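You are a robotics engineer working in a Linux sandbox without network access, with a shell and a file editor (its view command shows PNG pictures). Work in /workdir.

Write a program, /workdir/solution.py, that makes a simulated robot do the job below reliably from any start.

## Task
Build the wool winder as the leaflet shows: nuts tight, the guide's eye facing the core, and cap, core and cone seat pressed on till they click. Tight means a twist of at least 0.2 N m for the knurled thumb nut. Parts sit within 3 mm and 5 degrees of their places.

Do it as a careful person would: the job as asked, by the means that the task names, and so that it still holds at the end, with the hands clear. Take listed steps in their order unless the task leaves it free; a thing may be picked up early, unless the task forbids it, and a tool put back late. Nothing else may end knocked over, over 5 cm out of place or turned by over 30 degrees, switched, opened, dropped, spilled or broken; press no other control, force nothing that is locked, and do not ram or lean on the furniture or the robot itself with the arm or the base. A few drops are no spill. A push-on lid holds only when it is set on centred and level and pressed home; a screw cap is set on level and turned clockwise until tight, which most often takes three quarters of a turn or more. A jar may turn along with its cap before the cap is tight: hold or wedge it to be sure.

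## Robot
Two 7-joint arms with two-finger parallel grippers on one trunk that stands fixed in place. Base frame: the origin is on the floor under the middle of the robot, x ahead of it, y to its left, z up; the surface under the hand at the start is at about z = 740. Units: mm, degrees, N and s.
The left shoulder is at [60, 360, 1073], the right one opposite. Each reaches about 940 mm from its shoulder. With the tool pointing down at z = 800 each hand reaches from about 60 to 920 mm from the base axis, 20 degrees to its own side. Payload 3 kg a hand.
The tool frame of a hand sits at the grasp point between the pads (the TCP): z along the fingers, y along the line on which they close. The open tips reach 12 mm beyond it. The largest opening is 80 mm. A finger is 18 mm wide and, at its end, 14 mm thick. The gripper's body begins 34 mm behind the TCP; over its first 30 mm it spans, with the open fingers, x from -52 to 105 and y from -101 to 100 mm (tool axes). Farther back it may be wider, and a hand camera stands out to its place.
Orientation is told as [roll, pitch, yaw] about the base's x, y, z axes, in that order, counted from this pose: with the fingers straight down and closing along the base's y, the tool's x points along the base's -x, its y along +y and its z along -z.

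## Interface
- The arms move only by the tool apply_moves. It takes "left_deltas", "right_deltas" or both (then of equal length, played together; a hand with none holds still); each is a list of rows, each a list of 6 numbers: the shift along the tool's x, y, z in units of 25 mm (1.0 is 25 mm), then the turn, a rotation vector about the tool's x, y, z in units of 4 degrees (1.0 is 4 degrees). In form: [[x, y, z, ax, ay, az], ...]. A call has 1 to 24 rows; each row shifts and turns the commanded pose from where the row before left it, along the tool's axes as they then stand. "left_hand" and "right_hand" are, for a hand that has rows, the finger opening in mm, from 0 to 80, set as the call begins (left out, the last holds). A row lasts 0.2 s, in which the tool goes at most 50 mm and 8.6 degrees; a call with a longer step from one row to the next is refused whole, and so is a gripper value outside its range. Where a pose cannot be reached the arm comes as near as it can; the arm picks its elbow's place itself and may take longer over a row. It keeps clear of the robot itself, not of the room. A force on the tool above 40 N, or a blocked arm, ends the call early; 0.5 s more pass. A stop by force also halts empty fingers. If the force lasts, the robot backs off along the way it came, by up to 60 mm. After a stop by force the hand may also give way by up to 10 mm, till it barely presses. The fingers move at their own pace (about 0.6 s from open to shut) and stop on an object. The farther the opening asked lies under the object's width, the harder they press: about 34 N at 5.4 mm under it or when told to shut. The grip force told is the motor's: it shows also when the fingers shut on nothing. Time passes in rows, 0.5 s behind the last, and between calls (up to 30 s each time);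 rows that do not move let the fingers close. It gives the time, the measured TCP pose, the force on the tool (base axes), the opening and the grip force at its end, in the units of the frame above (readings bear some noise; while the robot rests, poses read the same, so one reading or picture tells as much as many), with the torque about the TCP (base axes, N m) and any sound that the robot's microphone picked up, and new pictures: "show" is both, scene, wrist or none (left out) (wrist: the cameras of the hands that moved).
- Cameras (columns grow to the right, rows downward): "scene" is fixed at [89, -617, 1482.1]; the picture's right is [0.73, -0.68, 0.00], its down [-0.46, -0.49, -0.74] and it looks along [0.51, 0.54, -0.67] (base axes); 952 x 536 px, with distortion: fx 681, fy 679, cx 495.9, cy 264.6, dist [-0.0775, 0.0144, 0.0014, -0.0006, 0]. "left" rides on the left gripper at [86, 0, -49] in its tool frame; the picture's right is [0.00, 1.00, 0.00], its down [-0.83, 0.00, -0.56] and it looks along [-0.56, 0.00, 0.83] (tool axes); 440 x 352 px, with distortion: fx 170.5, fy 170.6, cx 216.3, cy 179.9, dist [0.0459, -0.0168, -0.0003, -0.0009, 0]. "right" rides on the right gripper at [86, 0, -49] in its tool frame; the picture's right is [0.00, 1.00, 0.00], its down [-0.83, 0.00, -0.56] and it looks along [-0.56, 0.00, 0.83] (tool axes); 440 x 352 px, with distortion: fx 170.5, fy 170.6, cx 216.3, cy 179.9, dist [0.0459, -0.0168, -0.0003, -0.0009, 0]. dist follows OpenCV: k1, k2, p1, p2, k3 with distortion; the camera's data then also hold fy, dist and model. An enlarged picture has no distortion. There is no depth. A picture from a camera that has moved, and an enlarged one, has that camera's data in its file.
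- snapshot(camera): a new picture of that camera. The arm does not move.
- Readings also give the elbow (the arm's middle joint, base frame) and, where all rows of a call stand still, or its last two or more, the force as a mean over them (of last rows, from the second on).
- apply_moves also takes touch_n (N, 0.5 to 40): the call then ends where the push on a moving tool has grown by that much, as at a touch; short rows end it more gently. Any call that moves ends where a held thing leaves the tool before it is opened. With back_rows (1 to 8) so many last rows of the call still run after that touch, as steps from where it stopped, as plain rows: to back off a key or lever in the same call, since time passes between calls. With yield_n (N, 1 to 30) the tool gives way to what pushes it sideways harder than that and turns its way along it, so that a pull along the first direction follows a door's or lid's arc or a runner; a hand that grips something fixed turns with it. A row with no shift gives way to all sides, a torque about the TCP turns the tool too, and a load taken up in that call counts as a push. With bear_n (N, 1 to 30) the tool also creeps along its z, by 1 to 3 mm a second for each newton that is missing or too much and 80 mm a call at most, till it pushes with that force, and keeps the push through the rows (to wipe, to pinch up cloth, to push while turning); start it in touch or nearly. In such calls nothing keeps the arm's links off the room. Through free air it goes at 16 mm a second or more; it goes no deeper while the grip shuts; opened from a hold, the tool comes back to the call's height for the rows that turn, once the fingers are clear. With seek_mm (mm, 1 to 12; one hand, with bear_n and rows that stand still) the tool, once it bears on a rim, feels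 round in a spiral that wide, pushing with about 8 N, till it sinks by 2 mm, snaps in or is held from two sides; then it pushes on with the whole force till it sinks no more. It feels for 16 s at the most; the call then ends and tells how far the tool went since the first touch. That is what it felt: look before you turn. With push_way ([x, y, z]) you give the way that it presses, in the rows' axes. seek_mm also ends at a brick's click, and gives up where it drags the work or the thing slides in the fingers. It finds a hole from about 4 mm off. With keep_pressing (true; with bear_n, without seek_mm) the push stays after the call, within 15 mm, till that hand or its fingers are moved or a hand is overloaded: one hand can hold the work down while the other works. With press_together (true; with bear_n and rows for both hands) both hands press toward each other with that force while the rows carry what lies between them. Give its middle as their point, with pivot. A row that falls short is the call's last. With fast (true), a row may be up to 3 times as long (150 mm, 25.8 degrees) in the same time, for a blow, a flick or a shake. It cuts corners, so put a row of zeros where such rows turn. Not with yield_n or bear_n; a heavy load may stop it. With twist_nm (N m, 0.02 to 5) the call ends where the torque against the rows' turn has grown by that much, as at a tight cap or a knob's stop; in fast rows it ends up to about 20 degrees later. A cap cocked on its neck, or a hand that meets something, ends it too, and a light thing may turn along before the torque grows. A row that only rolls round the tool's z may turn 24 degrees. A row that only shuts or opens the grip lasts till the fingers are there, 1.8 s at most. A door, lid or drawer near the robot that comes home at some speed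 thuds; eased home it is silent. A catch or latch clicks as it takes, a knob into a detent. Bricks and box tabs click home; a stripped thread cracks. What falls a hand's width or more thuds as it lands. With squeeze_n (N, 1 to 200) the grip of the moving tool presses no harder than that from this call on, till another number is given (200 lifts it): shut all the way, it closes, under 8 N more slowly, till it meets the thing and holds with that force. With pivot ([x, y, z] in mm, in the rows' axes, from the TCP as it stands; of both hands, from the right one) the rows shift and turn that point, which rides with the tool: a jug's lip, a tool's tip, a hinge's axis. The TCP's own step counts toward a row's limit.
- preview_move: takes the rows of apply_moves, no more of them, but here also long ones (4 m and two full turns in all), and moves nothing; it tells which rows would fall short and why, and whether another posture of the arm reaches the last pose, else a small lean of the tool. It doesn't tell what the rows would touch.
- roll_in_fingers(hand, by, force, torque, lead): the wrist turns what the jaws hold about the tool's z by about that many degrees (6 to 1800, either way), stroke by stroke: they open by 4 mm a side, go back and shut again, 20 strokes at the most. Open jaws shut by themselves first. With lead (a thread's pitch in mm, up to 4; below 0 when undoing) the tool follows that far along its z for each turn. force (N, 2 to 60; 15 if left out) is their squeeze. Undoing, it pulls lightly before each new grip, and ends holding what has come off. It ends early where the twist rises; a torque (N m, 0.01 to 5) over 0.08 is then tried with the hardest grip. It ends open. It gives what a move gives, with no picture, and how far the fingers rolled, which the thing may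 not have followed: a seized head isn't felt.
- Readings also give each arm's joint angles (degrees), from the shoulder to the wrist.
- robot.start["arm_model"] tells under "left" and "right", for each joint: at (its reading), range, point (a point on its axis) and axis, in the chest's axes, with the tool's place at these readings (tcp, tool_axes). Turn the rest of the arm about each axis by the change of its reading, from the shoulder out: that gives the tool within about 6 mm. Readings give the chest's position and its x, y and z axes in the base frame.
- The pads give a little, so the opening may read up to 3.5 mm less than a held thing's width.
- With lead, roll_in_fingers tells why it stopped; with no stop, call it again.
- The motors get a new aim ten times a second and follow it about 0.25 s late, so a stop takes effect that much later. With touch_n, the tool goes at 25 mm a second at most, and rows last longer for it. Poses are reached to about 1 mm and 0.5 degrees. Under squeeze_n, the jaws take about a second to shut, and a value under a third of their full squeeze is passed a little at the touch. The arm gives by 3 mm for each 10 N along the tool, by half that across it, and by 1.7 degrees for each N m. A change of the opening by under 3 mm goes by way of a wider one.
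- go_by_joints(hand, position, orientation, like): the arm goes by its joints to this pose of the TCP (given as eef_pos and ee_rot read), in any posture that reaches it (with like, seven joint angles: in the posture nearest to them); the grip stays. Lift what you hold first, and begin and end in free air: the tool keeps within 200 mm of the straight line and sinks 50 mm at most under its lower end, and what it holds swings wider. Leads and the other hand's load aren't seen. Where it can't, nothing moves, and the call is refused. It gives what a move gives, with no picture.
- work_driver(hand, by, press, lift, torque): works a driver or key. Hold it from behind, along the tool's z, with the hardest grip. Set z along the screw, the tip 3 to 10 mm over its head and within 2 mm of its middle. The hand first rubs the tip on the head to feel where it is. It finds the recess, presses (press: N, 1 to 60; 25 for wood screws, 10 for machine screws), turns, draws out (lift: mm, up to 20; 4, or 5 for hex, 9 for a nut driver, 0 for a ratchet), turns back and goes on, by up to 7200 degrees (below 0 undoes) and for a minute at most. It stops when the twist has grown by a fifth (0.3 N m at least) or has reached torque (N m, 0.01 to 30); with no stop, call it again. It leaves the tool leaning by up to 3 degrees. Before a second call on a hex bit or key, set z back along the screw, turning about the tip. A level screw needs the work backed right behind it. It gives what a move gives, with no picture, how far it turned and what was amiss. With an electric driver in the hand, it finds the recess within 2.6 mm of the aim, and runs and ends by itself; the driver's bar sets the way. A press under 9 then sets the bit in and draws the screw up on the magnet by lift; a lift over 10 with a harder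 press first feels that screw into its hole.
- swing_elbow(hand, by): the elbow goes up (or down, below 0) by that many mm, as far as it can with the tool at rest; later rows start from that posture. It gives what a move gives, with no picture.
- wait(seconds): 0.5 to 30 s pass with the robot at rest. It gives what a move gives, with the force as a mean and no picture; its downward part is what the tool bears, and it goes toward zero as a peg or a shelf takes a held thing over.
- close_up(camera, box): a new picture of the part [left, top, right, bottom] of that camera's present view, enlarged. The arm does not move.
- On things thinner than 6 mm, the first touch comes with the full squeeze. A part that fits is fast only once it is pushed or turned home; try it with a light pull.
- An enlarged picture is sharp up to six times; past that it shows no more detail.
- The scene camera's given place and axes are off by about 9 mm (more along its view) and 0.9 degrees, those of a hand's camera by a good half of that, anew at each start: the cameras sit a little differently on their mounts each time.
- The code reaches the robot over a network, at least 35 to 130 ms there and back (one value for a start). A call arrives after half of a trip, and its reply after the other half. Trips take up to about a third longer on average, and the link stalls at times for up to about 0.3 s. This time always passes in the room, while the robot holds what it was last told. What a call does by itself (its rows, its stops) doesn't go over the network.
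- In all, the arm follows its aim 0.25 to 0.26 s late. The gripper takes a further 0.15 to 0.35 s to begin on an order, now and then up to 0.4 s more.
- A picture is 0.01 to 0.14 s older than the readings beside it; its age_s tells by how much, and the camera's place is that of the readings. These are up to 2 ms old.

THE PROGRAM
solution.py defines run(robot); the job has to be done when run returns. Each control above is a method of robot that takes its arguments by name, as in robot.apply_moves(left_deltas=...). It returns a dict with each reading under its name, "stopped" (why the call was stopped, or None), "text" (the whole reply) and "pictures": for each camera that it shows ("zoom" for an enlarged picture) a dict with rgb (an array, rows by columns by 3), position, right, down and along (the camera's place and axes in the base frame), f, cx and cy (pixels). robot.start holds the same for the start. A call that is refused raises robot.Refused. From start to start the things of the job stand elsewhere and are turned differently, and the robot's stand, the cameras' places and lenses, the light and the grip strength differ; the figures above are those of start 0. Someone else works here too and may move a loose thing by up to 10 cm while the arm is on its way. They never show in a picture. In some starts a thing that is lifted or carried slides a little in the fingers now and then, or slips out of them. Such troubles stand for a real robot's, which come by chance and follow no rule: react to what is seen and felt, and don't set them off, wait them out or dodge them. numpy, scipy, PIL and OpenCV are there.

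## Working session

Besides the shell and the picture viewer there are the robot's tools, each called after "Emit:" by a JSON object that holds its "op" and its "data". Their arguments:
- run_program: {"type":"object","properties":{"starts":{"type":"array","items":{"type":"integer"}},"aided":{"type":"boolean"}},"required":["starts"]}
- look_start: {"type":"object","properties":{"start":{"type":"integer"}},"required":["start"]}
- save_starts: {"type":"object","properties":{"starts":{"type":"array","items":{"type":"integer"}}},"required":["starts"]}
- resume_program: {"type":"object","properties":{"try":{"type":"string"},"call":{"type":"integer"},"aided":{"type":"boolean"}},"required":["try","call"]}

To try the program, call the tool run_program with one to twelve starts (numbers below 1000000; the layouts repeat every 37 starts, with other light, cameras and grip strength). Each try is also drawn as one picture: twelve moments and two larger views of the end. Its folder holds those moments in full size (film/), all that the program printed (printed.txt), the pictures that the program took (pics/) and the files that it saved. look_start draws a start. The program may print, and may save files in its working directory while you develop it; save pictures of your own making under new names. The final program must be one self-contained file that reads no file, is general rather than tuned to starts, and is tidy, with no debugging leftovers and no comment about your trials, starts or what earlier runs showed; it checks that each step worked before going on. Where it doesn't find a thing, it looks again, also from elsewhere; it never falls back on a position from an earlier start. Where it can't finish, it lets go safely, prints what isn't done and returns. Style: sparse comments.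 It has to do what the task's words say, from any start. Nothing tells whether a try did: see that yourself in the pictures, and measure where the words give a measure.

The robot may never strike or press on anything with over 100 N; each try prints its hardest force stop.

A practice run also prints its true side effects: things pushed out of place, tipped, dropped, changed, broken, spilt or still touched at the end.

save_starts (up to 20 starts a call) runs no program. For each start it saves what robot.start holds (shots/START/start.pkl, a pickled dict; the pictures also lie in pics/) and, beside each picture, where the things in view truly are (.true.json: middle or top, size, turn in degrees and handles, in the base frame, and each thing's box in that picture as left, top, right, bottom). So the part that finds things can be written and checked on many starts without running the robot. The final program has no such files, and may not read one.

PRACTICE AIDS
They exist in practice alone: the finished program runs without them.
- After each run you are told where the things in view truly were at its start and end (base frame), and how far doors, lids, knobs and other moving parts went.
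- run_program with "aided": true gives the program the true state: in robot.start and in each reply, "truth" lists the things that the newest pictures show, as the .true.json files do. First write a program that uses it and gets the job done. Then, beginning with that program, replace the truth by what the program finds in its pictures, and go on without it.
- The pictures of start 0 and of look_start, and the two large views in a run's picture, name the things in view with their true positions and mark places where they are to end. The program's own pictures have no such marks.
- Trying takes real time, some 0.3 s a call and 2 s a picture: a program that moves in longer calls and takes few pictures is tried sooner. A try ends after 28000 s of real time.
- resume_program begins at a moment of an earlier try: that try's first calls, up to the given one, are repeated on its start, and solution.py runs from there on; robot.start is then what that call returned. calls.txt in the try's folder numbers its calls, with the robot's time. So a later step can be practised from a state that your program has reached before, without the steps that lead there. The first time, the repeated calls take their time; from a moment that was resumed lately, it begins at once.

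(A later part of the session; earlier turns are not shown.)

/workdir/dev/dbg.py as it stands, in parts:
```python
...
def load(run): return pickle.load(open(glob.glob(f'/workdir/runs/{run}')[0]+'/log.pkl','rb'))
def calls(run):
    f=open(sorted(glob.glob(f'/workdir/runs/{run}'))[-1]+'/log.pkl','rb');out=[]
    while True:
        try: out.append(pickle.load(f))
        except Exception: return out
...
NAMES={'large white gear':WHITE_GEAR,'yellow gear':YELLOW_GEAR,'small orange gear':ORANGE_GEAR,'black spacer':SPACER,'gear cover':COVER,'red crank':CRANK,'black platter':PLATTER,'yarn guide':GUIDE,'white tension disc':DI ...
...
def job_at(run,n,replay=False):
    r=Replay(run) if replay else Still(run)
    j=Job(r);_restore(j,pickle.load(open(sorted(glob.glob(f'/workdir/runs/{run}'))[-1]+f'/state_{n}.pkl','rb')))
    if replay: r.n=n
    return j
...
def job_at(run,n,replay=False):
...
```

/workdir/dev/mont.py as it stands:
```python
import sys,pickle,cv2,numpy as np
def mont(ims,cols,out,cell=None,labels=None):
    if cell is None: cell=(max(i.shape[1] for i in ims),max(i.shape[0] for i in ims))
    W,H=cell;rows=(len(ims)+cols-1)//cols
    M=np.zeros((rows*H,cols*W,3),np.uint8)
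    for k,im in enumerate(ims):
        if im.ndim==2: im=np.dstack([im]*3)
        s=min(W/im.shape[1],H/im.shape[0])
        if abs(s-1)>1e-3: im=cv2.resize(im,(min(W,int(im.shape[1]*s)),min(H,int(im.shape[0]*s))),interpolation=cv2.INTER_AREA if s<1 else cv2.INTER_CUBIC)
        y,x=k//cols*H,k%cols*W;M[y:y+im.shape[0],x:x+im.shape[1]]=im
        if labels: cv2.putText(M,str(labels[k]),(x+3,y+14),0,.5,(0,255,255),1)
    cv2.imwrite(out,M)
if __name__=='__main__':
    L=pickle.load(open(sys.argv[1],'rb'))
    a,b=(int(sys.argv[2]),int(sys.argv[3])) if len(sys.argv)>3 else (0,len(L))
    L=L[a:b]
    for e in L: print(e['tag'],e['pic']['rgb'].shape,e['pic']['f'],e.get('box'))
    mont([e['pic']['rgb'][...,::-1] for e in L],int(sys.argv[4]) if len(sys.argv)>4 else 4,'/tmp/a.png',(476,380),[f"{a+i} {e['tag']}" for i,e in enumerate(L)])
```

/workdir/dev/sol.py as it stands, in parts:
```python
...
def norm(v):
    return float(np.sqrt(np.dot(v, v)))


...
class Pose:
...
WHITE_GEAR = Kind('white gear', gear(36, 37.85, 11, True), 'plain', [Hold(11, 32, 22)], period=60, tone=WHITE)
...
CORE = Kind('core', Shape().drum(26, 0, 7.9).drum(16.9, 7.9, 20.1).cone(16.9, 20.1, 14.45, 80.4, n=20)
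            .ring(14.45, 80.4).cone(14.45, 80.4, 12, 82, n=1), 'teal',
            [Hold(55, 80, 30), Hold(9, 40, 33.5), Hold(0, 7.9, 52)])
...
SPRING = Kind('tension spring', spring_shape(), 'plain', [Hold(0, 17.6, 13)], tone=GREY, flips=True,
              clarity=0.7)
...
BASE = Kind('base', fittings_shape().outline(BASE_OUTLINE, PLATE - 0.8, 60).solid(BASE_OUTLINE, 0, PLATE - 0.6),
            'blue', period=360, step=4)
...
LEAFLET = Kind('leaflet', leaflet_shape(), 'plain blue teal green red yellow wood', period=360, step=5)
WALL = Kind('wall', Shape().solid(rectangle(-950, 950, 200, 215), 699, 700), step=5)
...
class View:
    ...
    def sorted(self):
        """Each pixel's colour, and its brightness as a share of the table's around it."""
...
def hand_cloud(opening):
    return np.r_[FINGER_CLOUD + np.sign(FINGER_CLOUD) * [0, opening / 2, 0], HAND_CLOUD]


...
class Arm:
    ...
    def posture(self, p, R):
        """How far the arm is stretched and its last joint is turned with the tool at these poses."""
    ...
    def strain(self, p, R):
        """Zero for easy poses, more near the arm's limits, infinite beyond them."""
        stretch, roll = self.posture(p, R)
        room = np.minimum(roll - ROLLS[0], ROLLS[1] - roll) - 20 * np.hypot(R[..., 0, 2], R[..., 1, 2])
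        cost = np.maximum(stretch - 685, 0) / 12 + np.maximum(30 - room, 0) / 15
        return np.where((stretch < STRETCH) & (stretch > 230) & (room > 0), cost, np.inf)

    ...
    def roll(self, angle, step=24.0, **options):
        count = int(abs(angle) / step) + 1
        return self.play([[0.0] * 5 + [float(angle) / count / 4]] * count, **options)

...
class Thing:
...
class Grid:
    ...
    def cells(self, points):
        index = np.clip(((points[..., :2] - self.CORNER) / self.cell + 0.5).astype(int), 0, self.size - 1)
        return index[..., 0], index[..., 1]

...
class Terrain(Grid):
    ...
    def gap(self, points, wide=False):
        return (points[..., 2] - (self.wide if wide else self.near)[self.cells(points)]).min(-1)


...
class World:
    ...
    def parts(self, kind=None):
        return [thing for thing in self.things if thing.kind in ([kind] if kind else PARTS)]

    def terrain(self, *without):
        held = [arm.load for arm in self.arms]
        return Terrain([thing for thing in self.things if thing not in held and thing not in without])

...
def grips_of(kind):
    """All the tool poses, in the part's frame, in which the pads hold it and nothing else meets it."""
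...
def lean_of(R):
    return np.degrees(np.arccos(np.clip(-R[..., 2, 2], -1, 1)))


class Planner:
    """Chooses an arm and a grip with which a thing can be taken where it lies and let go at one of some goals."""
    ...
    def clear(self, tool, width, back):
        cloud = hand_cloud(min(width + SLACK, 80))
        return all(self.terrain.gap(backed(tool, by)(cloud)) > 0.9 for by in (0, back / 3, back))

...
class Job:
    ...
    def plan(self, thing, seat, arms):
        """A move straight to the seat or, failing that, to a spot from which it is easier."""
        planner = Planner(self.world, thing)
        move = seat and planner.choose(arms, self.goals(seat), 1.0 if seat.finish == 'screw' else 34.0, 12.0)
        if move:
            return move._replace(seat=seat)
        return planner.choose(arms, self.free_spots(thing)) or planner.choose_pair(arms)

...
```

Emit:
{"op": "run_program", "data": {"starts": [3,18,15,17], "aided": true}}

```text
start 3: the program ran to its end; ended at 121 s after 53 calls; force stops 2, the hardest at 60 N; side effects: ww cap is still touched; picture: runs/016_start3/film.png
truly, at the start (base frame, mm): large white gear middle [744.0, 240.0, 762.0], turned 151.0 degrees; yellow gear middle [546.0, 447.0, 751.0], turned -30.0 degrees; small orange gear middle [603.0, 521.0, 762.0], turned 108.0 degrees; black spacer middle [680.0, 405.0, 752.0], turned -13.0 degrees; black spacer middle [608.0, 474.0, 752.0], turned -73.0 degrees; gear cover middle [767.0, 439.0, 757.0], turned -92.0 degrees; red crank middle [613.0, -21.0, 773.0], turned -144.0 degrees; black platter middle [469.0, -110.0, 760.0], turned 140.0 degrees; yarn guide middle [761.0, -176.0, 807.0], turned -2.0 degrees; white tension disc middle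 [545.0, -100.0, 744.0], turned 67.0 degrees; white tension disc middle [419.0, -6.0, 744.0], turned 141.0 degrees; tension spring middle [721.0, 15.0, 749.0], turned 134.0 degrees; black axle cap middle [617.0, -83.0, 748.0], turned 5.0 degrees; teal core middle [450.0, 65.0, 781.0], turned -66.0 degrees; knurled thumb nut middle [414.0, 279.0, 748.0], turned 30.0 degrees; knurled thumb nut middle [626.0, 419.0, 748.0], turned -29.0 degrees
truly, at the end (base frame, mm): large white gear middle [744.0, 240.0, 762.0], turned 151.0 degrees; yellow gear middle [546.0, 447.0, 751.0], turned -30.0 degrees; small orange gear middle [603.0, 521.0, 762.0], turned 108.0 degrees; black spacer middle [680.0, 405.0, 752.0], turned -13.0 degrees; black spacer middle [608.0, 474.0, 752.0], turned -73.0 degrees; gear cover middle [767.0, 439.0, 757.0], turned -92.0 degrees; red crank middle [613.0, -21.0, 773.0], turned -144.0 degrees; black platter middle [469.0, -110.0, 760.0], turned 140.0 degrees; yarn guide middle [761.0, -176.0, 807.0], turned -2.0 degrees; white tension disc middle [545.0, -100.0, 744.0], turned 67.0 degrees; white tension disc middle [419.0, -6.0, 744.0], turned 141.0 degrees; tension spring middle [721.0, 15.0, 749.0], turned 134.0 degrees; black axle cap middle [434.0, 72.0, 907.0], turned -7.0 degrees; teal core middle [450.0, 65.0, 781.0], turned -66.0 degrees; knurled thumb nut middle [414.0, 279.0, 748.0], turned 30.0 degrees; knurled thumb nut middle [626.0, 419.0, 748.0], turned -29.0 degrees
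ion occurred:

Traceback (most recent call last):
  File "solution.py", line 2056, in run
    _run(ROBOT)
    ~~~~^^^^^^^
  File "solution.py", line 2116, in _run
    if a.load: job.set_down(a)
               ~~~~~~~~~~~~^^^
  File "solution.py", line 1702, in set_down
    goal = goal or Planner(self.world, thing).place(arm, self.free_spots(thing))
                   ~~~~~~~~~~~~~~~~~~~~~~~~~~~~~~~~^^^^^^^^^^^^^^^^^^^^^^^^^^^^^
  File "solution.py", line 1519, in place
    raise Trouble(f'there is no place for the {self.thing.kind.name}')
<run_path>.Trouble: there is no place for the axle cap

cpu 38 s, clock 121 s

start 18: the program ran to its end; ended at 216 s after 109 calls; force stops 0; side effects: ww idler is still touched; picture: runs/016_start18/film.png
truly, at the start (base frame, mm): large white gear middle [439.0, 252.0, 762.0], turned 66.0 degrees; yellow gear middle [613.0, 272.0, 751.0], turned 134.0 degrees; small orange gear middle [710.0, 65.0, 762.0], turned 24.0 degrees; black spacer middle [895.0, 277.0, 752.0], turned -132.0 degrees; black spacer middle [525.0, 375.0, 752.0], turned -123.0 degrees; gear cover middle [760.0, 283.0, 757.0], turned -88.0 degrees; red crank middle [651.0, -321.0, 764.0], turned -164.0 degrees; black platter middle [359.0, -378.0, 760.0], turned -150.0 degrees; yarn guide middle [793.0, -421.0, 807.0], turned 0.0 degrees; white tension disc middle [728.0, -98.0, 744.0], turned 45.0 degrees; white tension disc middle [787.0, -192.0, 744.0], turned -65.0 degrees; tension spring middle [733.0, -148.0, 749.0], turned 37.0 degrees; black axle cap middle [701.0, 10.0, 748.0], turned 68.0 degrees; teal core middle [677.0, -437.0, 781.0], turned 146.0 degrees; knurled thumb nut middle [750.0, 2.0, 748.0], turned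 33.0 degrees; knurled thumb nut middle [798.0, -53.0, 748.0], turned -169.0 degrees
truly, at the end (base frame, mm): large white gear middle [439.0, 252.0, 762.0], turned 66.0 degrees; yellow gear middle [436.0, -104.0, 808.0], turned -93.0 degrees; small orange gear middle [710.0, 65.0, 762.0], turned 24.0 degrees; black spacer middle [895.0, 277.0, 752.0], turned -132.0 degrees; black spacer middle [525.0, 375.0, 752.0], turned -123.0 degrees; gear cover middle [760.0, 283.0, 757.0], turned -88.0 degrees; red crank middle [651.0, -321.0, 764.0], turned -164.0 degrees; yarn guide middle [793.0, -421.0, 807.0], turned 0.0 degrees; white tension disc middle [728.0, -98.0, 744.0], turned 45.0 degrees; white tension disc middle [787.0, -192.0, 744.0], turned -65.0 degrees; tension spring middle [733.0, -148.0, 749.0], turned 37.0 degrees; black axle cap middle [701.0, 10.0, 748.0], turned 68.0 degrees; teal core middle [677.0, -437.0, 781.0], turned 146.0 degrees; knurled thumb nut middle [750.0, 2.0, 748.0], turned 33.0 degrees; knurled thumb nut middle [798.0, -53.0, 748.0], turned -169.0 degrees; knurled thumb nut middle [649.0, 182.0, 748.0], turned -65.0 degrees
 occurred:

Traceback (most recent call last):
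  File "solution.py", line 2056, in run
    _run(ROBOT)
    ~~~~^^^^^^^
  File "solution.py", line 2116, in _run
    if a.load: job.set_down(a)
               ~~~~~~~~~~~~^^^
  File "solution.py", line 1702, in set_down
    goal = goal or Planner(self.world, thing).place(arm, self.free_spots(thing))
                   ~~~~~~~~~~~~~~~~~~~~~~~~~~~~~~~~^^^^^^^^^^^^^^^^^^^^^^^^^^^^^
  File "solution.py", line 1519, in place
    raise Trouble(f'there is no place for the {self.thing.kind.name}')
<run_path>.Trouble: there is no place for the yellow gear

cpu 45 s, clock 216 s

start 15: the program ran to its end; ended at 185 s after 93 calls; force stops 0; side effects: none; picture: runs/016_start15/film.png
truly, at the start (base frame, mm): large white gear middle [627.0, 265.0, 762.0], turned -88.0 degrees; yellow gear middle [679.0, 476.0, 751.0], turned -164.0 degrees; small orange gear middle [508.0, 273.0, 762.0], turned -125.0 degrees; black spacer middle [507.0, 147.0, 752.0], turned 113.0 degrees; black spacer middle [680.0, 389.0, 752.0], turned 135.0 degrees; gear cover middle [789.0, 275.0, 757.0], turned -94.0 degrees; red crank middle [516.0, -392.0, 764.0], turned 61.0 degrees; black platter middle [765.0, -56.0, 760.0], turned 25.0 degrees; yarn guide middle [694.0, -416.0, 807.0], turned -12.0 degrees; white tension disc middle [817.0, -144.0, 744.0], turned -121.0 degrees; white tension disc middle [528.0, -161.0, 744.0], turned -72.0 degrees; tension spring middle [931.0, -242.0, 749.0], turned -130.0 degrees; black axle cap middle [744.0, 49.0, 748.0], turned 150.0 degrees; teal core middle [471.0, 8.0, 781.0], turned -158.0 degrees; knurled thumb nut middle [794.0, 15.0, 748.0], turned -54.0 degrees; knurled thumb nut middle [816.0, 119.0, 748.0],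 turned -136.0 degrees
truly, at the end (base frame, mm): large white gear middle [627.0, 265.0, 762.0], turned -88.0 degrees; yellow gear middle [679.0, 476.0, 751.0], turned -164.0 degrees; small orange gear middle [508.0, 273.0, 762.0], turned -125.0 degrees; black spacer middle [507.0, 147.0, 752.0], turned 113.0 degrees; black spacer middle [680.0, 389.0, 752.0], turned 135.0 degrees; gear cover middle [789.0, 275.0, 757.0], turned -94.0 degrees; red crank middle [516.0, -392.0, 764.0], turned 61.0 degrees; black platter middle [765.0, -56.0, 760.0], turned 25.0 degrees; yarn guide middle [694.0, -416.0, 807.0], turned -12.0 degrees; white tension disc middle [607.0, -84.0, 777.0], turned -115.0 degrees; white tension disc middle [608.0, -85.0, 768.0], turned -72.0 degrees; tension spring middle [931.0, -242.0, 749.0], turned -130.0 degrees; black axle cap middle [744.0, 49.0, 748.0], turned 150.0 degrees; teal core middle [471.0, 8.0, 781.0], turned -158.0 degrees; knurled thumb nut middle [794.0, 15.0, 748.0], turned -54.0 degrees; knurled thumb nut middle [816.0, 119.0, 748.0], turned -136.0 degrees
cpu 41 s, clock 185 s

start 17: the program ran to its end; ended at 416 s after 274 calls; force stops 1, the hardest at 40 N; side effects: none; picture: runs/016_start17/film.png
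truly, at the start (base frame, mm): large white gear middle [463.0, 7.0, 762.0], turned 89.0 degrees; yellow gear middle [438.0, 207.0, 751.0], turned -113.0 degrees; small orange gear middle [627.0, 207.0, 762.0], turned -27.0 degrees; black spacer middle [764.0, 89.0, 752.0], turned 18.0 degrees; black spacer middle [566.0, 391.0, 752.0], turned 95.0 degrees; gear cover middle [716.0, 277.0, 757.0], turned -76.0 degrees; red crank middle [832.0, -345.0, 764.0], turned 33.0 degrees; black platter middle [521.0, -282.0, 760.0], turned 16.0 degrees; yarn guide middle [689.0, -392.0, 807.0], turned -18.0 degrees; white tension disc middle [552.0, -400.0, 744.0], turned 171.0 degrees; white tension disc middle [406.0, -228.0, 744.0], turned 0.0 degrees; tension spring middle [708.0, -76.0, 749.0], turned 161.0 degrees; black axle cap middle [710.0, 7.0, 748.0], turned -80.0 degrees; teal core middle [726.0, -149.0, 781.0], turned -153.0 degrees; knurled thumb nut middle [713.0, 56.0, 748.0], turned 129.0 degrees; knurled thumb nut middle [483.0, -151.0, 748.0], turned 142.0 degrees
truly, at the end (base frame, mm): large white gear middle [463.0, 7.0, 762.0], turned 89.0 degrees; yellow gear middle [438.0, 207.0, 751.0], turned -113.0 degrees; small orange gear middle [627.0, 207.0, 762.0], turned -27.0 degrees; black spacer middle [764.0, 89.0, 752.0], turned 18.0 degrees; black spacer middle [566.0, 391.0, 752.0], turned 95.0 degrees; gear cover middle [716.0, 277.0, 757.0], turned -76.0 degrees; red crank middle [832.0, -345.0, 764.0], turned 33.0 degrees; black platter middle [521.0, -282.0, 760.0], turned 16.0 degrees; yarn guide middle [552.0, -46.0, 811.0], turned 90.0 degrees; white tension disc middle [557.0, -135.0, 777.0], turned -161.0 degrees; white tension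 disc middle [558.0, -135.0, 768.0], turned 0.0 degrees; tension spring middle [558.0, -134.0, 791.0], turned -169.0 degrees; black axle cap middle [710.0, 7.0, 748.0], turned -80.0 degrees; teal core middle [726.0, -149.0, 781.0], turned -153.0 degrees; knurled thumb nut middle [557.0, -135.0, 808.0], turned 59.0 degrees; knurled thumb nut middle [483.0, -151.0, 748.0], turned 142.0 degrees
cpu 40 s, clock 416 s
```

```bash
cd /workdir; sed -i 's/np.float64(\([-0-9]*\)[.0-9]*)/\1/g' runs/016*/notes.txt; for s in 3 18; do echo "--- $s"; sed '/Traceback/,$d' runs/016_start$s/notes.txt | cut -c1-330; done; echo; tail -22 runs/016_start15/notes.txt | cut -c1-200; echo;  sed -n '/== fit tension spring/,$p' runs/016_start17/notes.txt | cut -c1-170 | awk '!/stroke/ || ++n%4==0'
```

```text
--- 3
[36 67s] study [('crank', 0.68)] [612.58 -21.2  771.64] [0.23 0.17 0.96]
[36 67s] FLIP axle cap
[39 94s] examine axle cap [('spacer', 0.18), ('axle cap', 0.57), ('tension spring', 0.22)] [ 0.31 -0.14  0.04]
[39 94s] grasp right axle cap tcp in part [ 0.  0. 14.] lean 0.0 roll (545, -93) q7 -71.1
[42 98s]   shut 17.1 error [ 0.64 -0.5  -1.57] force [-0.6 -0.1 -0.2]
[44 98s] meeting [430.   100.   896.59] [ 0.  1. -0.] [-0.5   0.   -0.87] [430.38 148.43 897.24] [ 0. -1. -0.] [-0.87 -0.    0.5 ]
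[47 107s]   load [0.55, 0.49] [-0.33 -0.37 -1.2 ] [0.   1.16 0.  ]
[50 117s]   shut 18.0 error [-0.04  0.18 -1.  ] force [-0.8  0.7 -0.6]
[53 121s] TROUBLE the right arm did not get through [('left', array([432.6, 105.4, 893.9]), None), ('right', array([427.7,  65.5, 910.8]), 'stopped in row 4 (left hand): the force on the tool passed its limit at 60 N (the readings are from after the stop) (hand on the other arm); the commanded pose is now the measured one')]
--- 18
[35 60s] study [('crank', 0.73)] [ 650.53 -321.51  763.19] [0.37 0.12 0.92]
[35 60s] FLIP cone seat
[37 80s] examine cone seat [('cone seat', 0.51)] [-0.65  0.39 -0.08]
[37 80s] grasp right cone seat tcp in part [ 0.  0. 16.] lean 0.0 roll (376, 45) q7 51.8
[40 85s]   shut 49.0 error [ 1.22 -0.31  0.51] force [ 0.5  0.3 -0.4]
[42 85s] meeting [430.   100.   863.47] [ 0.  1. -0.] [-0.87 -0.   -0.5 ] [428.88 152.5  862.82] [-0. -1. -0.] [ 0. -0.  1.]
[45 95s]   load [0.71, 0.65] [ 0.53  0.42 -0.69] [-0.07  0.17 -0.  ]
[48 100s]   shut 49.7 error [ 1.4   0.38 -0.32] force [ 0.4 -0.2 -0.6]
[53 111s]   load [0.69, 0.63] [-0.07 -0.04 -2.3 ] [ 0.01  0.02 -0.  ]
[57 115s] set down cone seat 1.77 [420.07 101.09 759.64]
[59 118s] search cone seat 0
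[61 120s] found cone seat [420.82 100.95 757.89] [ 0.01  0.   -1.  ]
[63 124s] examine cone seat [('cone seat', 0.44)] [-0.13 -0.05  0.14]
[68 133s] study [('cone seat', 0.49)] [419.56  99.89 758.27] [ 0.  0. -1.]
[71 143s] examine cone seat [('cone seat', 0.35)] [ 0.01  0.37 -0.58]
[71 143s] TROUBLE the cone seat could not be taken [('left', array([420.3,  99.3, 811.6]), None), ('right', array([ 434. , -482. , 1029.5]), None)]
[71 143s] FLIP yellow gear
[73 146s] examine yellow gear [('yellow gear', 0.86)] [-0.33 -0.42  0.12]
[73 146s] grasp left yellow gear tcp in part [ 0.  0. 25.] lean 0.0 roll (482, -112) q7 -106.5
[76 151s]   shut 17.0 error [-1.96  1.14  2.06] force [-0.2 -0.3  0.5]
[78 151s] meeting [ 430.   -100.    863.47] [ 0. -1.  0.] [-0.87 -0.    0.5 ] [ 429.8  -167.07  863.59] [-0.  1. -0.] [-0.87 -0.   -0.5 ]
[81 160s]   load [0.66, 0.59] [-0.32 -0.84 -0.31] [-0.15 -1.41  0.11]
[84 166s]   shut 50.8 error [-0.91  1.45  0.58] force [ 1.6 -0.1  0.4]
[89 177s]   load [0.37, 0.41] [  0.34   0.23 -10.29] [0.21 0.11 0.69]
[92 180s] set down yellow gear 9.46 [ 440.48 -120.57  760.46]
[94 183s] search yellow gear 0
[96 185s] found yellow gear [ 439.42 -119.87  751.  ] [ 0.  0. -1.]
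[99 195s] examine yellow gear [('yellow gear', 0.52)] [ 1.79 -1.15  0.03]
[99 195s] grasp left yellow gear tcp in part [0. 0. 0.] lean 1.07 roll (535, -156) q7 89.4
[104 207s]   shut 50.8 error [2.1  1.33 0.47] force [0.7 0.1 0.4]
[104 207s] axis [ 0.02  0.01 -1.  ]
[107 207s] meeting [ 430.   -100.    855.54] [-0. -1. -0.] [-0. -0.  1.] [ 430.   -165.44  854.33] [ 0.  1. -0.] [-0.71  0.    0.71]
[109 216s] TROUBLE the left arm did not get through [('left', array([ 438.6, -109.1,  817.5]), None), ('right', array([ 431. , -226.5,  854.8]), None)]

[64 123s] == fit tension disc
[67 129s] examine tension disc [('thumb nut', 0.73), ('tension disc', 0.57)] [-0.03  0.62 -0.01]
[67 129s] TROUBLE that is no tension disc [('left', array([783.2,  17.5, 798.9]), None), ('right', array([ 431.6, -479.6, 1028.2]), None)]
[67 129s] == fit tension disc
[67 129s] search tension disc 0
[73 144s] examine tension disc [('thumb nut', 0.7), ('tension disc', 0.96)] [0.2  0.21 0.06]
[73 144s] grasp right tension disc tcp in part [ 0.  -0.  15.2] lean 16.0 roll (683, -154) q7 -130.5
[76 149s]   shut 26.8 error [-5.07  1.67 -0.96] force [-0.3 -0.2  0.5]
[78 152s]   load [0.88, 0.82] [-0.69 -0.01 -0.24] [ 0.03 -0.37  0.01]
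[78 152s]   base shift True [0.33 0.33 0.  ]
[78 152s]   verify tension disc 0.91 [1.11 0.47 0.28] turn 0.0
[82 156s]   lowered 41.61 force [-0.8 -0.3  1.1] off [0.19 1.15]
[83 164s]   sought -0.09 force [ 1.2 -0.1  1.1] off [-0.51  0.63] clock: 164.3
[86 167s]   verify tension disc 0.82 [-0.12  0.47  0.12] turn 0.0
[86 167s] == fit tension spring
[86 167s] TROUBLE the tension spring could not be taken [('left', array([ 427.8,  481.1, 1029.1]), None), ('right', array([589.8, -85.4, 826.6]), None)]
[86 167s] == fit tension spring
[90 180s] examine tension spring [('spacer', 0.29), ('axle cap', 0.53), ('tension spring', 0.2)] [-0.81  0.16 -0.03]
[90 180s] TROUBLE that is no tension spring [('left', array([742.9,  48.5, 796.8]), None), ('right', array([ 431.7, -479. , 1031. ]), None)]
[91 181s] == fit tension spring
[93 185s] examine tension spring [('spacer', 0.76), ('axle cap', 0.34), ('tension spring', 0.23)] [-0.64 -0.5  -0.01]
[93 185s] TROUBLE that is no tension spring [('left', array([680.1, 389.5, 799.2]), None), ('right', array([ 431.7, -479. , 1031. ]), None)]

[66 115s] == fit tension spring
[68 121s] examine tension spring [('spacer', 0.24), ('axle cap', 0.32), ('tension spring', 0.52)] [ 0.24  0.34 -0.08]
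[68 121s] grasp right tension spring tcp in part [ 0.  0. 16.] lean 0.0 roll (629, -126) q7 -110.5
[71 126s]   shut 12.8 error [-1.25  0.1  -0.99] force [ 0.4  0.7 -0.2]
[73 129s]   load [0.52, 0.49] [-1.14 -0.16  0.43] [-0.12  0.08  0.  ]
[73 129s]   base shift True [ 0.69 -0.36  0.  ]
[73 129s]   verify tension disc 0.87 [ 1.37 -0.66  0.03] turn 0.0
[73 129s]   verify tension disc 0.86 [ 0.51 -0.76  0.24] turn 0.0
[76 134s]   lowered -0.45 force [ 0.  -0.2 -0.2] off [-0.29  0.43]
[79 136s]   verify tension spring 0.59 [ 0.98  0.45 -0.33] turn -0.0
[79 136s] == fit thumb nut
[82 146s] examine thumb nut [('thumb nut', 0.88), ('tension disc', 0.49)] [-0.23 -0.13 -0.  ]
[82 146s] grasp left thumb nut tcp in part [ 0.   0.  17.2] lean 0.0 roll (640, -20) q7 -4.5
[85 151s]   shut 26.2 error [-1.17  0.5  -1.75] force [ 0.3 -1.1  0.7]
[87 154s]   load [0.75, 0.69] [-0.63 -0.88 -0.02] [-0.13 -0.63  0.  ]
[87 154s]   base shift True [ 0.11  1.13 -0.  ]
[87 154s]   verify tension disc 0.82 [-0.37 -0.14  0.21] turn 0.0
[87 154s]   verify tension disc 0.83 [-1.15 -0.28  0.5 ] turn 0.0
[87 154s]   verify tension spring 0.59 [-0.06  1.12 -0.12] turn -0.0
[91 159s]   lowered 15.13 force [ 0.5  0.1 -1. ] off [-0.62 -0.11]
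[92 164s]   sought 5.92 force [-0.3 -0.6  0.3] off [ 0.28 -0.6 ] clock: 164.3
[95 167s]   verify thumb nut 0.75 [ 0.46 -0.69  0.06] turn 0.0
[95 167s] == screw thumb nut
[95 167s] screw right 112 116 [0.11 1.13 5.92]
[116 201s]   stroke 116.8 z 64.3 w 26.5 [2.5 0.3 0. ] [-0.04 -0.04 -0.01] None
[136 227s]   stroke 116.1 z 62.8 w 26.5 [0.2 1.  0.8] [-0.01 -0.04 -0.06] None
[156 255s]   stroke 116.7 z 61.9 w 26.4 [ 1.5 -0.2  0.1] [ 0.01 -0.02 -0.02] None
[176 282s]   stroke 115.6 z 60.4 w 26.3 [ 1.   0.  -2.9] [ 0.03 -0.03 -0.05] None
[196 319s]   tighten 39.6 [-3.3 -0.5  0. ] [0.04 0.15 0.23] None
[198 321s]   torque 40.4 40.7 [-1.4  2.9  0.3] [-0.09  0.11  0.11]
[200 323s]   torque 41.3 41.4 [-5.1  1.5 -0.4] [ 0.03 -0.15  0.22]
[202 325s]   torque 42.0 42.1 [-4.1  1.   1.3] [0.03 0.09 0.22]
[204 327s]   torque 42.7 42.8 [-2.8  2.6  0.1] [0.12 0.   0.08]
[206 329s]   torque 43.4 43.5 [-0.1 -0.2  0.4] [0.01 0.1  0.12]
[208 331s]   torque 44.1 44.2 [-1.9 -2.5 -0.4] [0.03 0.07 0.12]
[211 333s]   verify thumb nut 0.78 [ 0.94  0.96 -0.22] turn 0.0
[211 333s] == fit cone seat
[213 337s] examine cone seat [('cone seat', 0.61)] [-0.5   0.69  0.02]
[213 337s] grasp right cone seat tcp in part [ 0.  0. 16.] lean 0.0 roll (545, 1) q7 6.8
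[216 341s]   shut 48.5 error [-1.02  0.3   0.28] force [-0.1 -0.1 -0.3]
[218 346s]   load [0.69, 0.63] [-0.15  0.52  0.08] [-0.01 -0.01 -0.  ]
[218 346s]   base shift True [-0.69  0.03 -0.  ]
[222 351s]   lowered 0.43 force [ 1.9 -1.2  3.4] off [ 0.34 -0.07]
[225 354s]   verify cone seat 0.63 [ 0.29  0.07 -0.4 ] turn -0.0
[225 354s] == fit yarn guide
[227 357s] examine yarn guide [('yarn guide', 0.64)] [-0.77  1.01  0.  ]
[227 357s] grasp right yarn guide tcp in part [  0.   0. 113.] lean 0.0 roll (541, 14) q7 18.8
[230 362s]   shut 4.5 error [-0.68 -0.01 -0.49] force [ 0.4 -0.4 -1. ]
[232 365s]   load [0.68, 0.65] [-0.44 -0.22 -1.39] [ 0.14  0.25 -0.2 ]
[232 365s]   base shift True [ 0.11 -0.87 -0.  ]
[236 370s]   lowered 1.67 force [-0.9 -0.6  1.2] off [ 1.32 -0.44]
[239 373s]   verify yarn guide 0.62 [-0.39  0.16  0.36] turn 1.33
[241 376s]   verify yarn guide 0.52 [-0.98  0.74  0.2 ] turn -0.65
[246 386s] start -87.9 [65.0] [ 0.1  -0.03 -0.03] [ 4.5  0.4 -0.1] None []
[248 389s] undo -68.4 [66.0] [-0.02 -0.03 -0.28] [ 3.  -1.  -0.3] None []
[250 391s] turn -73.1 [65.0] [-0.08  0.18  0.35] [3.9 1.4 0.4] None []
[252 393s] turn -78.9 [63.0] [-0.03 -0.06  0.31] [2.3 1.7 2.5] None []
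[254 395s] turn -85.0 [62.0] [ 0.04 -0.14  0.23] [ 4.7  2.7 -0.1] None []
[256 397s] turn -91.3 [62.0] [ 0.   -0.04  0.18] [5.1 1.9 0.2] None []
[258 399s] turn -97.4 [62.0] [ 0.04 -0.03  0.03] [ 8.3  2.4 -0.1] None []
[260 401s] turn -103.4 [62.0] [-0.09 -0.03  0.21] [ 5.  -1.   0.9] None []
[262 403s] turn -109.0 [61.0] [0.12 0.08 0.33] [5.3 1.6 0.9] None []
[264 405s] turn -115.3 [60.0] [-0.04  0.02  0.27] [ 4.9 -1.  -0.2] None []
[266 407s] turn -121.6 [60.0] [-0.02 -0.02  0.28] [ 6.  -1.8  1.4] None []
[268 409s] turn -127.6 [60.0] [-0.05  0.01  0.07] [ 4.3 -0.7  1. ] None []
[270 412s] turn -133.7 [60.0] [ 0.03 -0.01  0.12] [ 4.1 -1.  -0.2] None []
[272 414s] turn -139.2 [59.0] [0.11 0.09 0.39] [ 4.3 -2.4  0.4] None []
```

```bash
cd /workdir/dev; python - <<'E'
from dbg import *
import json
def show(run,a,b):
    L=calls(run)
    for i in range(a,min(b,len(L))):
        n,k,r=L[i]
        if n=='apply_moves':
            s='left' if 'left_deltas' in k else 'right'
            extra=[x for x in r['text'].split('\n') if not x.startswith(('left_','right_','chest','clock')) and 'joints allow' not in x]
            print(i,s,len(k[s+'_deltas']),r[s+'_eef_pos'],np.round(r[s+'_joint angles']).astype(int),r[s+'_gripper_width'],[x[:230] for x in extra])
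show('016_start3',45,54);print();show('016_start18',79,110)
ds=[]
for d in sorted(glob.glob('/workdir/shots/*')):
    T={}
    for f in glob.glob(d+'/pics/*.true.json'):
        j=json.load(open(f));j=j if isinstance(j,list) else j.get('things',j)
        for t in j:
            c=t.get('centre') or t.get('middle')
            if c is not None and t['name'] in NAMES: T[tuple(c)]=t['name']
    ds.append((d.split('/')[-1],sorted([(round(min(np.hypot(c[0]-60,c[1]-s*360) for s in (1,-1))),n[-6:]) for c,n in T.items()])[-2:]))
print(ds)
E
```

```text
45 left 14 [430.5, 208.0, 897.9] [-37  23  27 147  76  82 -45] 30.2 []
46 right 17 [431.8, 98.0, 894.2] [ -13   43   49  130  111   54 -145] 17.1 []
48 left 6 [433.1, 133.5, 895.2] [-31  26  33 146  87  78 -48] 30.2 []
49 left 6 [432.6, 105.3, 893.9] [-28  27  35 146  91  76 -49] 30.2 []
50 left 1 [432.6, 105.4, 893.9] [-28  27  35 146  91  75 -49] 18.0 []
51 right 1 [428.9, 99.2, 895.7] [ -13   42   49  130  110   55 -145] 28.0 []
52 right 5 [423.2, 78.8, 899.7] [ -15   40   49  133  108   57 -143] 28.2 ['stops so far: 1, the hardest at 55 N', 'stopped in row 4 (left hand): the force on the tool passed its limit at 55 N (the readings are from after the stop) (hand on the other arm); the commanded pose is now the measured one']
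53 right 16 [427.7, 65.5, 910.8] [ -17   34   50  135  110   55 -140] 28.8 ['stops so far: 2, the hardest at 60 N', 'stopped in row 4 (left hand): the force on the tool passed its limit at 60 N (the readings are from after the stop) (hand on the other arm); the commanded pose is now the measured one']

79 right 14 [427.6, -226.1, 864.1] [  28   34  -38  143   88  110 -113] 63.0 []
80 left 24 [430.4, -98.6, 868.0] [  5  38  31 129 116  66 -53] 17.0 []
82 right 6 [430.3, -151.7, 868.6] [  34   31  -32  144   97  106 -110] 63.0 []
83 right 6 [429.9, -123.3, 869.1] [  37   31  -31  144  102  104 -109] 63.0 []
84 right 1 [430.3, -123.9, 869.1] [  37   31  -31  144  101  104 -109] 50.8 []
85 left 1 [430.0, -98.5, 869.8] [  5  37  31 129 116  66 -53] 29.2 []
86 left 5 [428.9, -7.3, 872.7] [ -3  31  27 139 108  73 -52] 29.2 []
87 left 14 [429.8, 483.0, 1027.0] [-29 -25  11 150   6  54 -23] 29.2 []
88 right 16 [437.0, -119.3, 775.3] [ 76  28 -35 142  49  21 -92] 50.8 []
90 right 1 [437.3, -117.0, 759.8] [ 75  31 -33 140  53  21 -96] 50.8 []
91 right 1 [440.1, -120.5, 760.6] [ 74  31 -33 140  52  21 -97] 50.8 []
92 right 4 [440.7, -120.7, 759.7] [ 74  31 -33 140  52  21 -97] 50.8 ["stopped in row 2 (right hand): the force on the tool changed by as much as was asked; the commanded pose now lies on the row's line, as far along as the tool got"]
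93 right 1 [440.3, -121.4, 759.9] [ 73  31 -33 140  52  21 -97] 62.9 []
94 right 3 [441.8, -123.3, 802.4] [ 80  24 -41 143  42  24 -90] 62.9 []
95 right 7 [436.5, -115.5, 888.5] [117  18 -76 146  -3  34 -77] 79.9 []
97 right 17 [433.7, -481.9, 1032.0] [ 118   33 -137  149   25   59  -38] 79.9 []
98 left 16 [440.5, -121.6, 803.2] [ 20  41  33 111 -34  38  89] 70.7 []
100 left 24 [443.4, -120.1, 804.5] [ -2  58  59 107 -63  55 -95] 62.6 []
101 left 4 [442.0, -120.1, 803.1] [  -3   61   61  108  -67   57 -119] 62.6 []
102 left 2 [441.9, -118.8, 789.7] [  -3   62   60  107  -68   56 -119] 62.6 []
103 left 6 [443.3, -119.6, 762.3] [  -1   64   57  106  -70   54 -118] 62.6 []
104 left 1 [443.3, -119.7, 762.5] [  -1   64   57  106  -70   54 -118] 50.8 []
108 right 15 [431.0, -226.5, 854.8] [ 119  -42 -134  144   61   66  -28] 30.0 []
109 left 24 [438.6, -109.1, 817.5] [ 30  63  40  69 -39 103   0] 50.8 ['left hand out of reach, approached as far as the arm can: row 21 (row 21: the arm would meet the other arm; short by 1.0 mm and 8.0 degrees)']
[('0', [(832, 'spacer'), (846, 'latter')]), ('1', [(783, 'le cap'), (848, 'n disc')]), ('10', [(748, 'latter'), (815, 'e gear')]), ('11', [(748, 'latter'), (767, 'e gear')]), ('12', [(788, 'n disc'), (888, 'l core')]), ('13', [(776, 'mb nut'), (776, 'spacer')]), ('14', [(829, 'spacer'), (879, 'e gear')]), ('15', [(811, 'mb nut'), (879, 'spring')]), ('16', [(750, 'spacer'), (788, 'n disc')]), ('17', [(754, 'spacer'), (772, ' crank')]), ('18', [(799, 'mb nut'), (839, 'spacer')]), ('19', [(782, 'le cap'), (814, 'n disc')]), ('2', [(771, ' guide'), (831, 'l core')]), ('3', [(725, ' guide'), (746, 'spring')]), ('4', [(741, 'n disc'), (793, 'spacer')]), ('5', [(724, 'n disc'), (769, 'spring')]), ('6', [(778, 'le cap'), (808, 'e gear')]), ('7',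 [(753, 'w gear'), (829, 'n disc')]), ('8', [(844, 'mb nut'), (854, 'l core')]), ('9', [(765, 'mb nut'), (828, 'spacer')])]
```

```bash
cd /workdir/dev; python - <<'E'
from dbg import *
L=calls('016_start15');m=L[0][2]['arm_model']['right']
print({k:v for k,v in m.items() if k!='joints'})
for j in m['joints']:print(j)
j=job_at('016_start15',86);w=j.world
th=min(w.parts(),key=lambda t:norm(t.centre-[931,-242,749]));print(th.kind.name,th.centre)
g=grips_of(SPRING);a=w.arms[1]
p,R=th.pose(g.p),th.pose.R@g.R;st,roll=a.posture(p,R)
pl=Planner(w,th)
o=st.argsort();n=0
for i in o:
    if pl.clear(Pose(p[i],R[i]),13,40):
        print(st[i].round(1),roll[i].round(),lean_of(R[i]).round(),g.p[i],g.cost[i].round(1),a.strain(p[i],R[i]));n+=1
        if n>9:break
E
```

```text
{'at': [13.9, 4.09, 5.4, 121.74, -0.47, 54.18, 19.56], 'range': [[-164.0, 164.0], [-99.0, 99.0], [-164.0, 164.0], [6.0, 174.0], [-164.0, 164.0], [-33.0, 179.0], [-209.0, 119.0]], 'point': [[60.0, -360.0, 0.0], [60.0, -360.0, 0.0], [81.9, -354.6, 315.2], [159.6, -327.4, 309.3], [498.7, -207.6, 151.5], [498.7, -207.6, 151.5], [581.6, -178.1, 44.5]], 'axis': [[0.0, 0.0, 1.0], [-0.2402, 0.9707, 0.0], [0.0693, 0.0171, 0.9975], [-0.3303, 0.9439, 0.0067], [0.7641, 0.2715, -0.5852], [-0.3349, 0.9423, 0.0], [0.0, 0.0, -1.0]], 'slides': [False, False, False, False, False, False, False], 'tcp': [581.6, -178.1, -55.5], 'tool_axes': [[-1.0, 0.0, 0.0], [0.0, 1.0, 0.0], [0.0, 0.0, -1.0]]}Traceback (most recent call last):
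  File "<stdin>", line 4, in <module>
KeyError: 'joints'
```

```bash
cd /workdir/dev; python - <<'E'
from dbg import *
j=job_at('016_start15',86);w=j.world
th=min(w.parts(),key=lambda t:norm(t.centre-[931,-242,749]));print(th.kind.name,th.centre)
g=grips_of(SPRING);a=w.arms[1]
p,R=th.pose(g.p),th.pose.R@g.R;st,roll=a.posture(p,R)
pl=Planner(w,th)
o=st.argsort();n=0
for i in o:
    if pl.clear(Pose(p[i],R[i]),13,40):
        print(st[i].round(1),roll[i].round(),lean_of(R[i]).round(),g.p[i],g.cost[i].round(1),a.strain(p[i],R[i]));n+=1
        if n>9:break
E
grep -h "short\|reach" /workdir/runs/00[3-9]*/printed.txt | cut -c1-200 | head -12; for s in 12 14; do python - <<E
import json,glob
seen=set()
for f in glob.glob('/workdir/shots/$s/pics/*.true.json'):
    j=json.load(open(f));j=j if isinstance(j,list) else j.get('things',j)
    for t in j:
        c=t.get('centre') or t.get('middle')
        if c and c[0]>850 and t['name'] not in seen: seen.add(t['name']);print($s,t['name'],c,t.get('tilt'))
E
done
```

```text
platter [765.8  -57.2  760.78]
604.1 -159.0 40.0 [ 0.  0. 25.] 1.7 0.3321545428875744
608.2 -165.0 32.0 [-3.86 -1.04 22.  ] 1.9 0.5424438462226182
609.1 -164.0 32.0 [-3.86 -1.04 19.  ] 1.4 0.5384990010613715
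610.0 -164.0 32.0 [-3.86 -1.04 16.  ] 0.8 0.5345245962823384
611.1 -165.0 32.0 [ 0.  0. 25.] 1.5 0.5546181808274345
612.0 -165.0 32.0 [ 0.  0. 22.] 1.0 0.5507639153546952
612.9 -165.0 32.0 [ 0.  0. 19.] 0.4 0.5468810789007108
613.8 -165.0 32.0 [ 0.  0. 16.] 0.0 0.5429693607106695
615.6 -140.0 32.0 [ 0.  0. 25.] 1.5 0.0
616.6 -168.0 24.0 [-7.73 -2.07 22.  ] 2.9 0.5826126642288482
right 0 10 (array([-4.53, -0.6 , -0.48]), array([ 0. , -1.6,  0.2])) [25.7, 64.6, 11.8, 35.1, 1.1, 100.0, 32.5] ['right hand out of reach, approached as far as the arm can: row 4 (row 4: the arm is st
{'stopped': None, 'text': 'right hand would fall short: row 1 (row 1: the arm is stretched; short by 83.0 mm and 0.0 degrees; no clear posture reaches the last pose from here)', 'right hand would fall
left 360 0 0 19 left hand would fall short: row 10, 11, 12, 13, 14, 15, 16, 17, 18, 19 (row 10: the arm is stretched; short by 11.0 mm and 0.0 degrees; no clear posture reaches the last pose from here
left 360 0 25 19 left hand would fall short: row 16, 17, 18, 19 (row 16: the arm is stretched; short by 4.0 mm and 0.0 degrees; no clear posture reaches the last pose from here)
left 360 -170 45 20 left hand would fall short: row 19, 20 (row 19: the arm is stretched; short by 4.0 mm and 0.0 degrees; no clear posture reaches the last pose from here)
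left 0 0 0 19 left hand would fall short: row 10, 11, 12, 13, 14, 15, 16, 17, 18, 19 (row 10: the arm is stretched; short by 10.0 mm and 0.0 degrees; no clear posture reaches the last pose from here)
left 0 0 25 19 left hand would fall short: row 16, 17, 18, 19 (row 16: the arm is stretched; short by 3.0 mm and 0.0 degrees; no clear posture reaches the last pose from here)
left 0 -170 45 20 left hand would fall short: row 19, 20 (row 19: the arm is stretched; short by 4.0 mm and 0.0 degrees; no clear posture reaches the last pose from here)
right 360 0 0 19 right hand would fall short: row 10, 11, 12, 13, 14, 15, 16, 17, 18, 19 (row 10: the arm is stretched; short by 12.0 mm and 0.0 degrees; no clear posture reaches the last pose from he
right 360 0 25 19 right hand would fall short: row 16, 17, 18, 19 (row 16: the arm is stretched; short by 3.0 mm and 0.0 degrees; no clear posture reaches the last pose from here)
right 360 -170 45 20 right hand would fall short: row 19, 20 (row 19: the arm is stretched; short by 4.0 mm and 0.0 degrees; no clear posture reaches the last pose from here)
right 0 0 0 19 right hand would fall short: row 10, 11, 12, 13, 14, 15, 16, 17, 18, 19 (row 10: the arm is stretched; short by 11.0 mm and 0.0 degrees; no clear posture reaches the last pose from here
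12 teal core [938.0, -230.0, 781.0] 0
14 large white gear [936.0, 287.0, 762.0] 0
14 black spacer [888.0, 391.0, 752.0] 0
```

```bash
cd /workdir/dev; cat > t8.py <<'E'
from dbg import *
j=job_at('016_start15',86);w=j.world
for kind,at,a in ((SPRING,(931,-242),1),(CORE,(938,-230),1),(WHITE_GEAR,(936,287),0)):
    th=Thing(kind,Pose([*at,740]));w.things=[t for t in w.things if t.kind in (BASE,WALL)]+[th]
    g=grips_of(kind);a=w.arms[a]
    p,R=th.pose(g.p),th.pose.R@g.R;st,roll=a.posture(p,R)
    pl=Planner(w,th);n=0;print(kind.name)
    for i in st.argsort():
        if pl.clear(Pose(p[i],R[i]),g.width[i],40):
            print('  ',st[i].round(1),roll[i].round(),lean_of(R[i]).round(),g.p[i],g.cost[i].round(1),a.strain(p[i],R[i]));n+=1
            if n>4:break
print(job_at('016_start15',86).world.parts(LEAFLET)[0].pose.p)
E
python t8.py
```

```text
tension spring
   701.0 -206.0 48.0 [-7.73 -2.07 19.  ] 2.5 inf
   701.0 -153.0 48.0 [-8.  0. 19.] 2.5 1.3954088499109278
   702.0 -206.0 48.0 [-7.73 -2.07 16.  ] 1.9 inf
   702.0 -153.0 48.0 [-8.  0. 16.] 1.9 1.4656440990160018
   702.7 -205.0 48.0 [-3.86 -1.04 25.  ] 2.3 inf
core
   689.3 -64.0 75.0 [-7.73  2.07 86.  ] 2.7 0.3590888205512878
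   689.4 62.0 75.0 [-6.93 -4.   86.  ] 2.7 0.6694437843237941
   690.0 87.0 65.0 [-6.93 -4.   83.  ] 2.6 2.2960703685332797
   690.1 40.0 56.0 [-8.  0. 83.] 2.7 0.4228798144042685
   690.1 -140.0 56.0 [-8.  0. 83.] 2.7 0.4228798144042685
white gear
   696.2 79.0 65.0 [-6.93  4.   36.  ] 2.8 2.2756580053791424
   696.4 -163.0 48.0 [-8.  0. 33.] 2.4 1.70345076442322
   696.4 -79.0 65.0 [-7.73 -2.07 36.  ] 2.8 0.9475820268638037
   696.6 -213.0 48.0 [-7.73  2.07 33.  ] 2.4 inf
   696.8 -106.0 56.0 [-7.73 -2.07 33.  ] 2.4 0.9811719850348576
[880.5  12.5 740. ]
```

```bash
cd /workdir/dev; cat > t8.py <<'E'
from dbg import *
j=job_at('016_start15',86);w=j.world
th=Thing(SPRING,Pose([931,-242,740]));w.things+=[th]
a=w.arms[1];g=grips_of(SPRING)
p,R=th.pose(g.p),th.pose.R@g.R;st,roll=a.posture(p,R)
pl=Planner(w,th);out=[]
for i in np.flatnonzero((st<714)&(lean_of(R)<70)):
    pts=Pose(p[i],R[i])(hand_cloud(25));gap=pts[:,2]-pl.terrain.near[pl.terrain.cells(pts)]
    out.append((gap.min(),st[i],roll[i],lean_of(R[i]),*g.p[i],*hand_cloud(25)[gap.argmin()],a.strain(p[i],R[i])))
out=np.array(out);print(out[out[:,0].argsort()[::-1]][:14].round(1))
print(w.parts(LEAFLET)[0].pose.yaw,[(t.kind.name,t.centre) for t in w.things if norm(t.centre-th.centre)<200])
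print(j.plan(th,j.seats[14],w.arms))
E
python t8.py; cd ..; python -c "
import cv2
a=cv2.imread('runs/016_start15/pics/000_scene.png');b=cv2.imread('runs/016_start15/pics/014_zoom.png')
import sys;sys.path.append('dev');from mont import mont
mont([a,b],2,'/tmp/a.png',(760,480))"
```

```text
[[   6.5  704.9  133.5   56.    -3.9   -1.    25.   -56.   -17.   -50.     inf]
 [   6.5  703.1  102.3   56.    -3.5   -2.    25.   -56.   -17.   -50.     inf]
 [   6.5  711.3   91.    56.    -2.8   -2.8   25.   -56.   -17.   -50.     inf]
 [   4.3  701.  -205.5   48.    -7.7   -2.1   19.    -9.   -27.    12.     inf]
 [   3.5  707.5  102.3   56.     0.     0.    22.   -56.   -17.   -50.     inf]
 [   3.5  704.   101.9   56.    -3.5   -2.    22.   -56.   -17.   -50.     inf]
 [   3.5  706.   132.8   56.    -3.9   -1.    22.   -56.   -17.   -50.     inf]
 [   3.5  712.1   90.7   56.    -2.8   -2.8   22.   -56.   -17.   -50.     inf]
 [   2.7  702.7 -204.9   48.    -3.9   -1.    25.    23.   -46.6  -34.     inf]
 [   2.4  709.7  133.4   56.     0.     0.    22.    23.   -54.4  -34.     inf]
 [   1.3  702.  -205.8   48.    -7.7   -2.1   16.    -9.   -27.    12.     inf]
 [   0.5  705.   101.5   56.    -3.5   -2.    19.   -56.   -17.   -50.     inf]
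 [   0.5  707.1  132.1   56.    -3.9   -1.    19.   -56.   -17.   -50.     inf]
 [   0.5  703.5  131.4   56.    -7.7   -2.1   19.   -56.   -17.   -50.     inf]]
-90.0 [('tension spring', array([ 931. , -242. ,  748.8]))]
None
```

View /tmp/a.png

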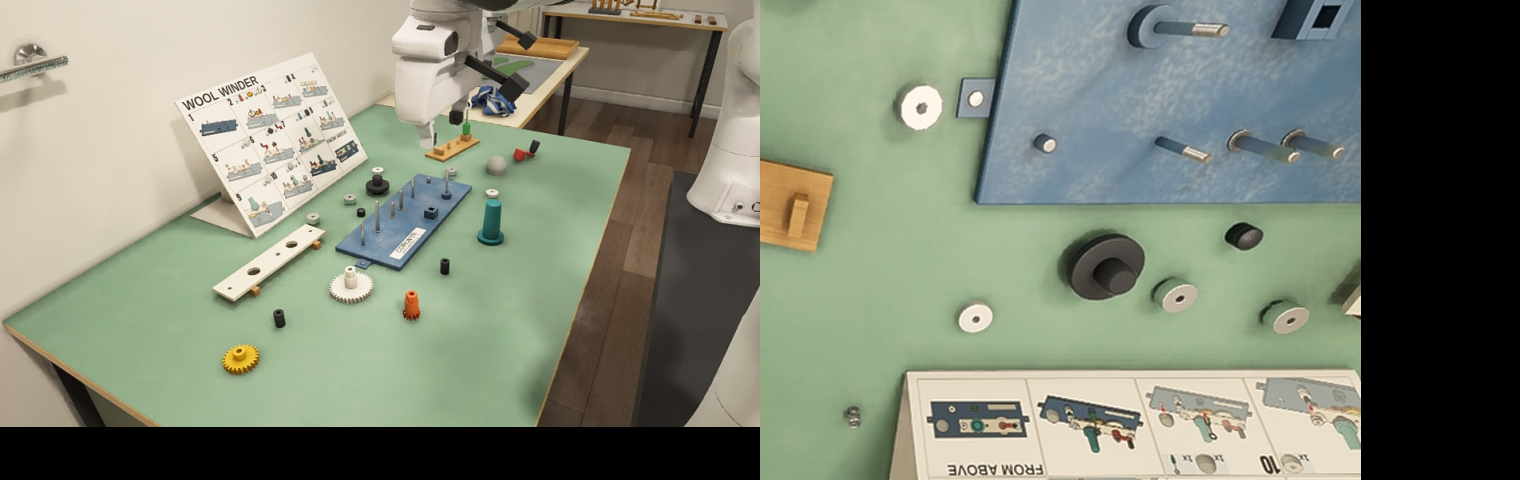

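```bash
cd /workdir; ls runs/016_start3/film; python -c "
import cv2,glob
fs=sorted(glob.glob('runs/016_start3/film/*'))
import sys;sys.path.append('dev');from mont import mont
mont([cv2.imread(f) for f in fs[-3:]]+[cv2.imread('runs/016_start3/pics/047_zoom.png')],2,'/tmp/a.png',(700,420))"
```

```text
00_0s.png
01_6s.png
02_19s.png
03_25s.png
04_34s.png
05_46s.png
06_58s.png
07_89s.png
08_95s.png
09_102s.png
10_117s.png
11_121s.png[ WARN:0@0.068] global loadsave.cpp:275 findDecoder imread_('runs/016_start3/pics/047_zoom.png'): can't open/read file: check file path/integrity
Traceback (most recent call last):
  File "<string>", line 5, in <module>
    mont([cv2.imread(f) for f in fs[-3:]]+[cv2.imread('runs/016_start3/pics/047_zoom.png')],2,'/tmp/a.png',(700,420))
    ~~~~^^^^^^^^^^^^^^^^^^^^^^^^^^^^^^^^^^^^^^^^^^^^^^^^^^^^^^^^^^^^^^^^^^^^^^^^^^^^^^^^^^^^^^^^^^^^^^^^^^^^^^^^^^^^^
  File "/workdir/dev/mont.py", line 7, in mont
    if im.ndim==2: im=np.dstack([im]*3)
       ^^^^^^^
AttributeError: 'NoneType' object has no attribute 'ndim'
```

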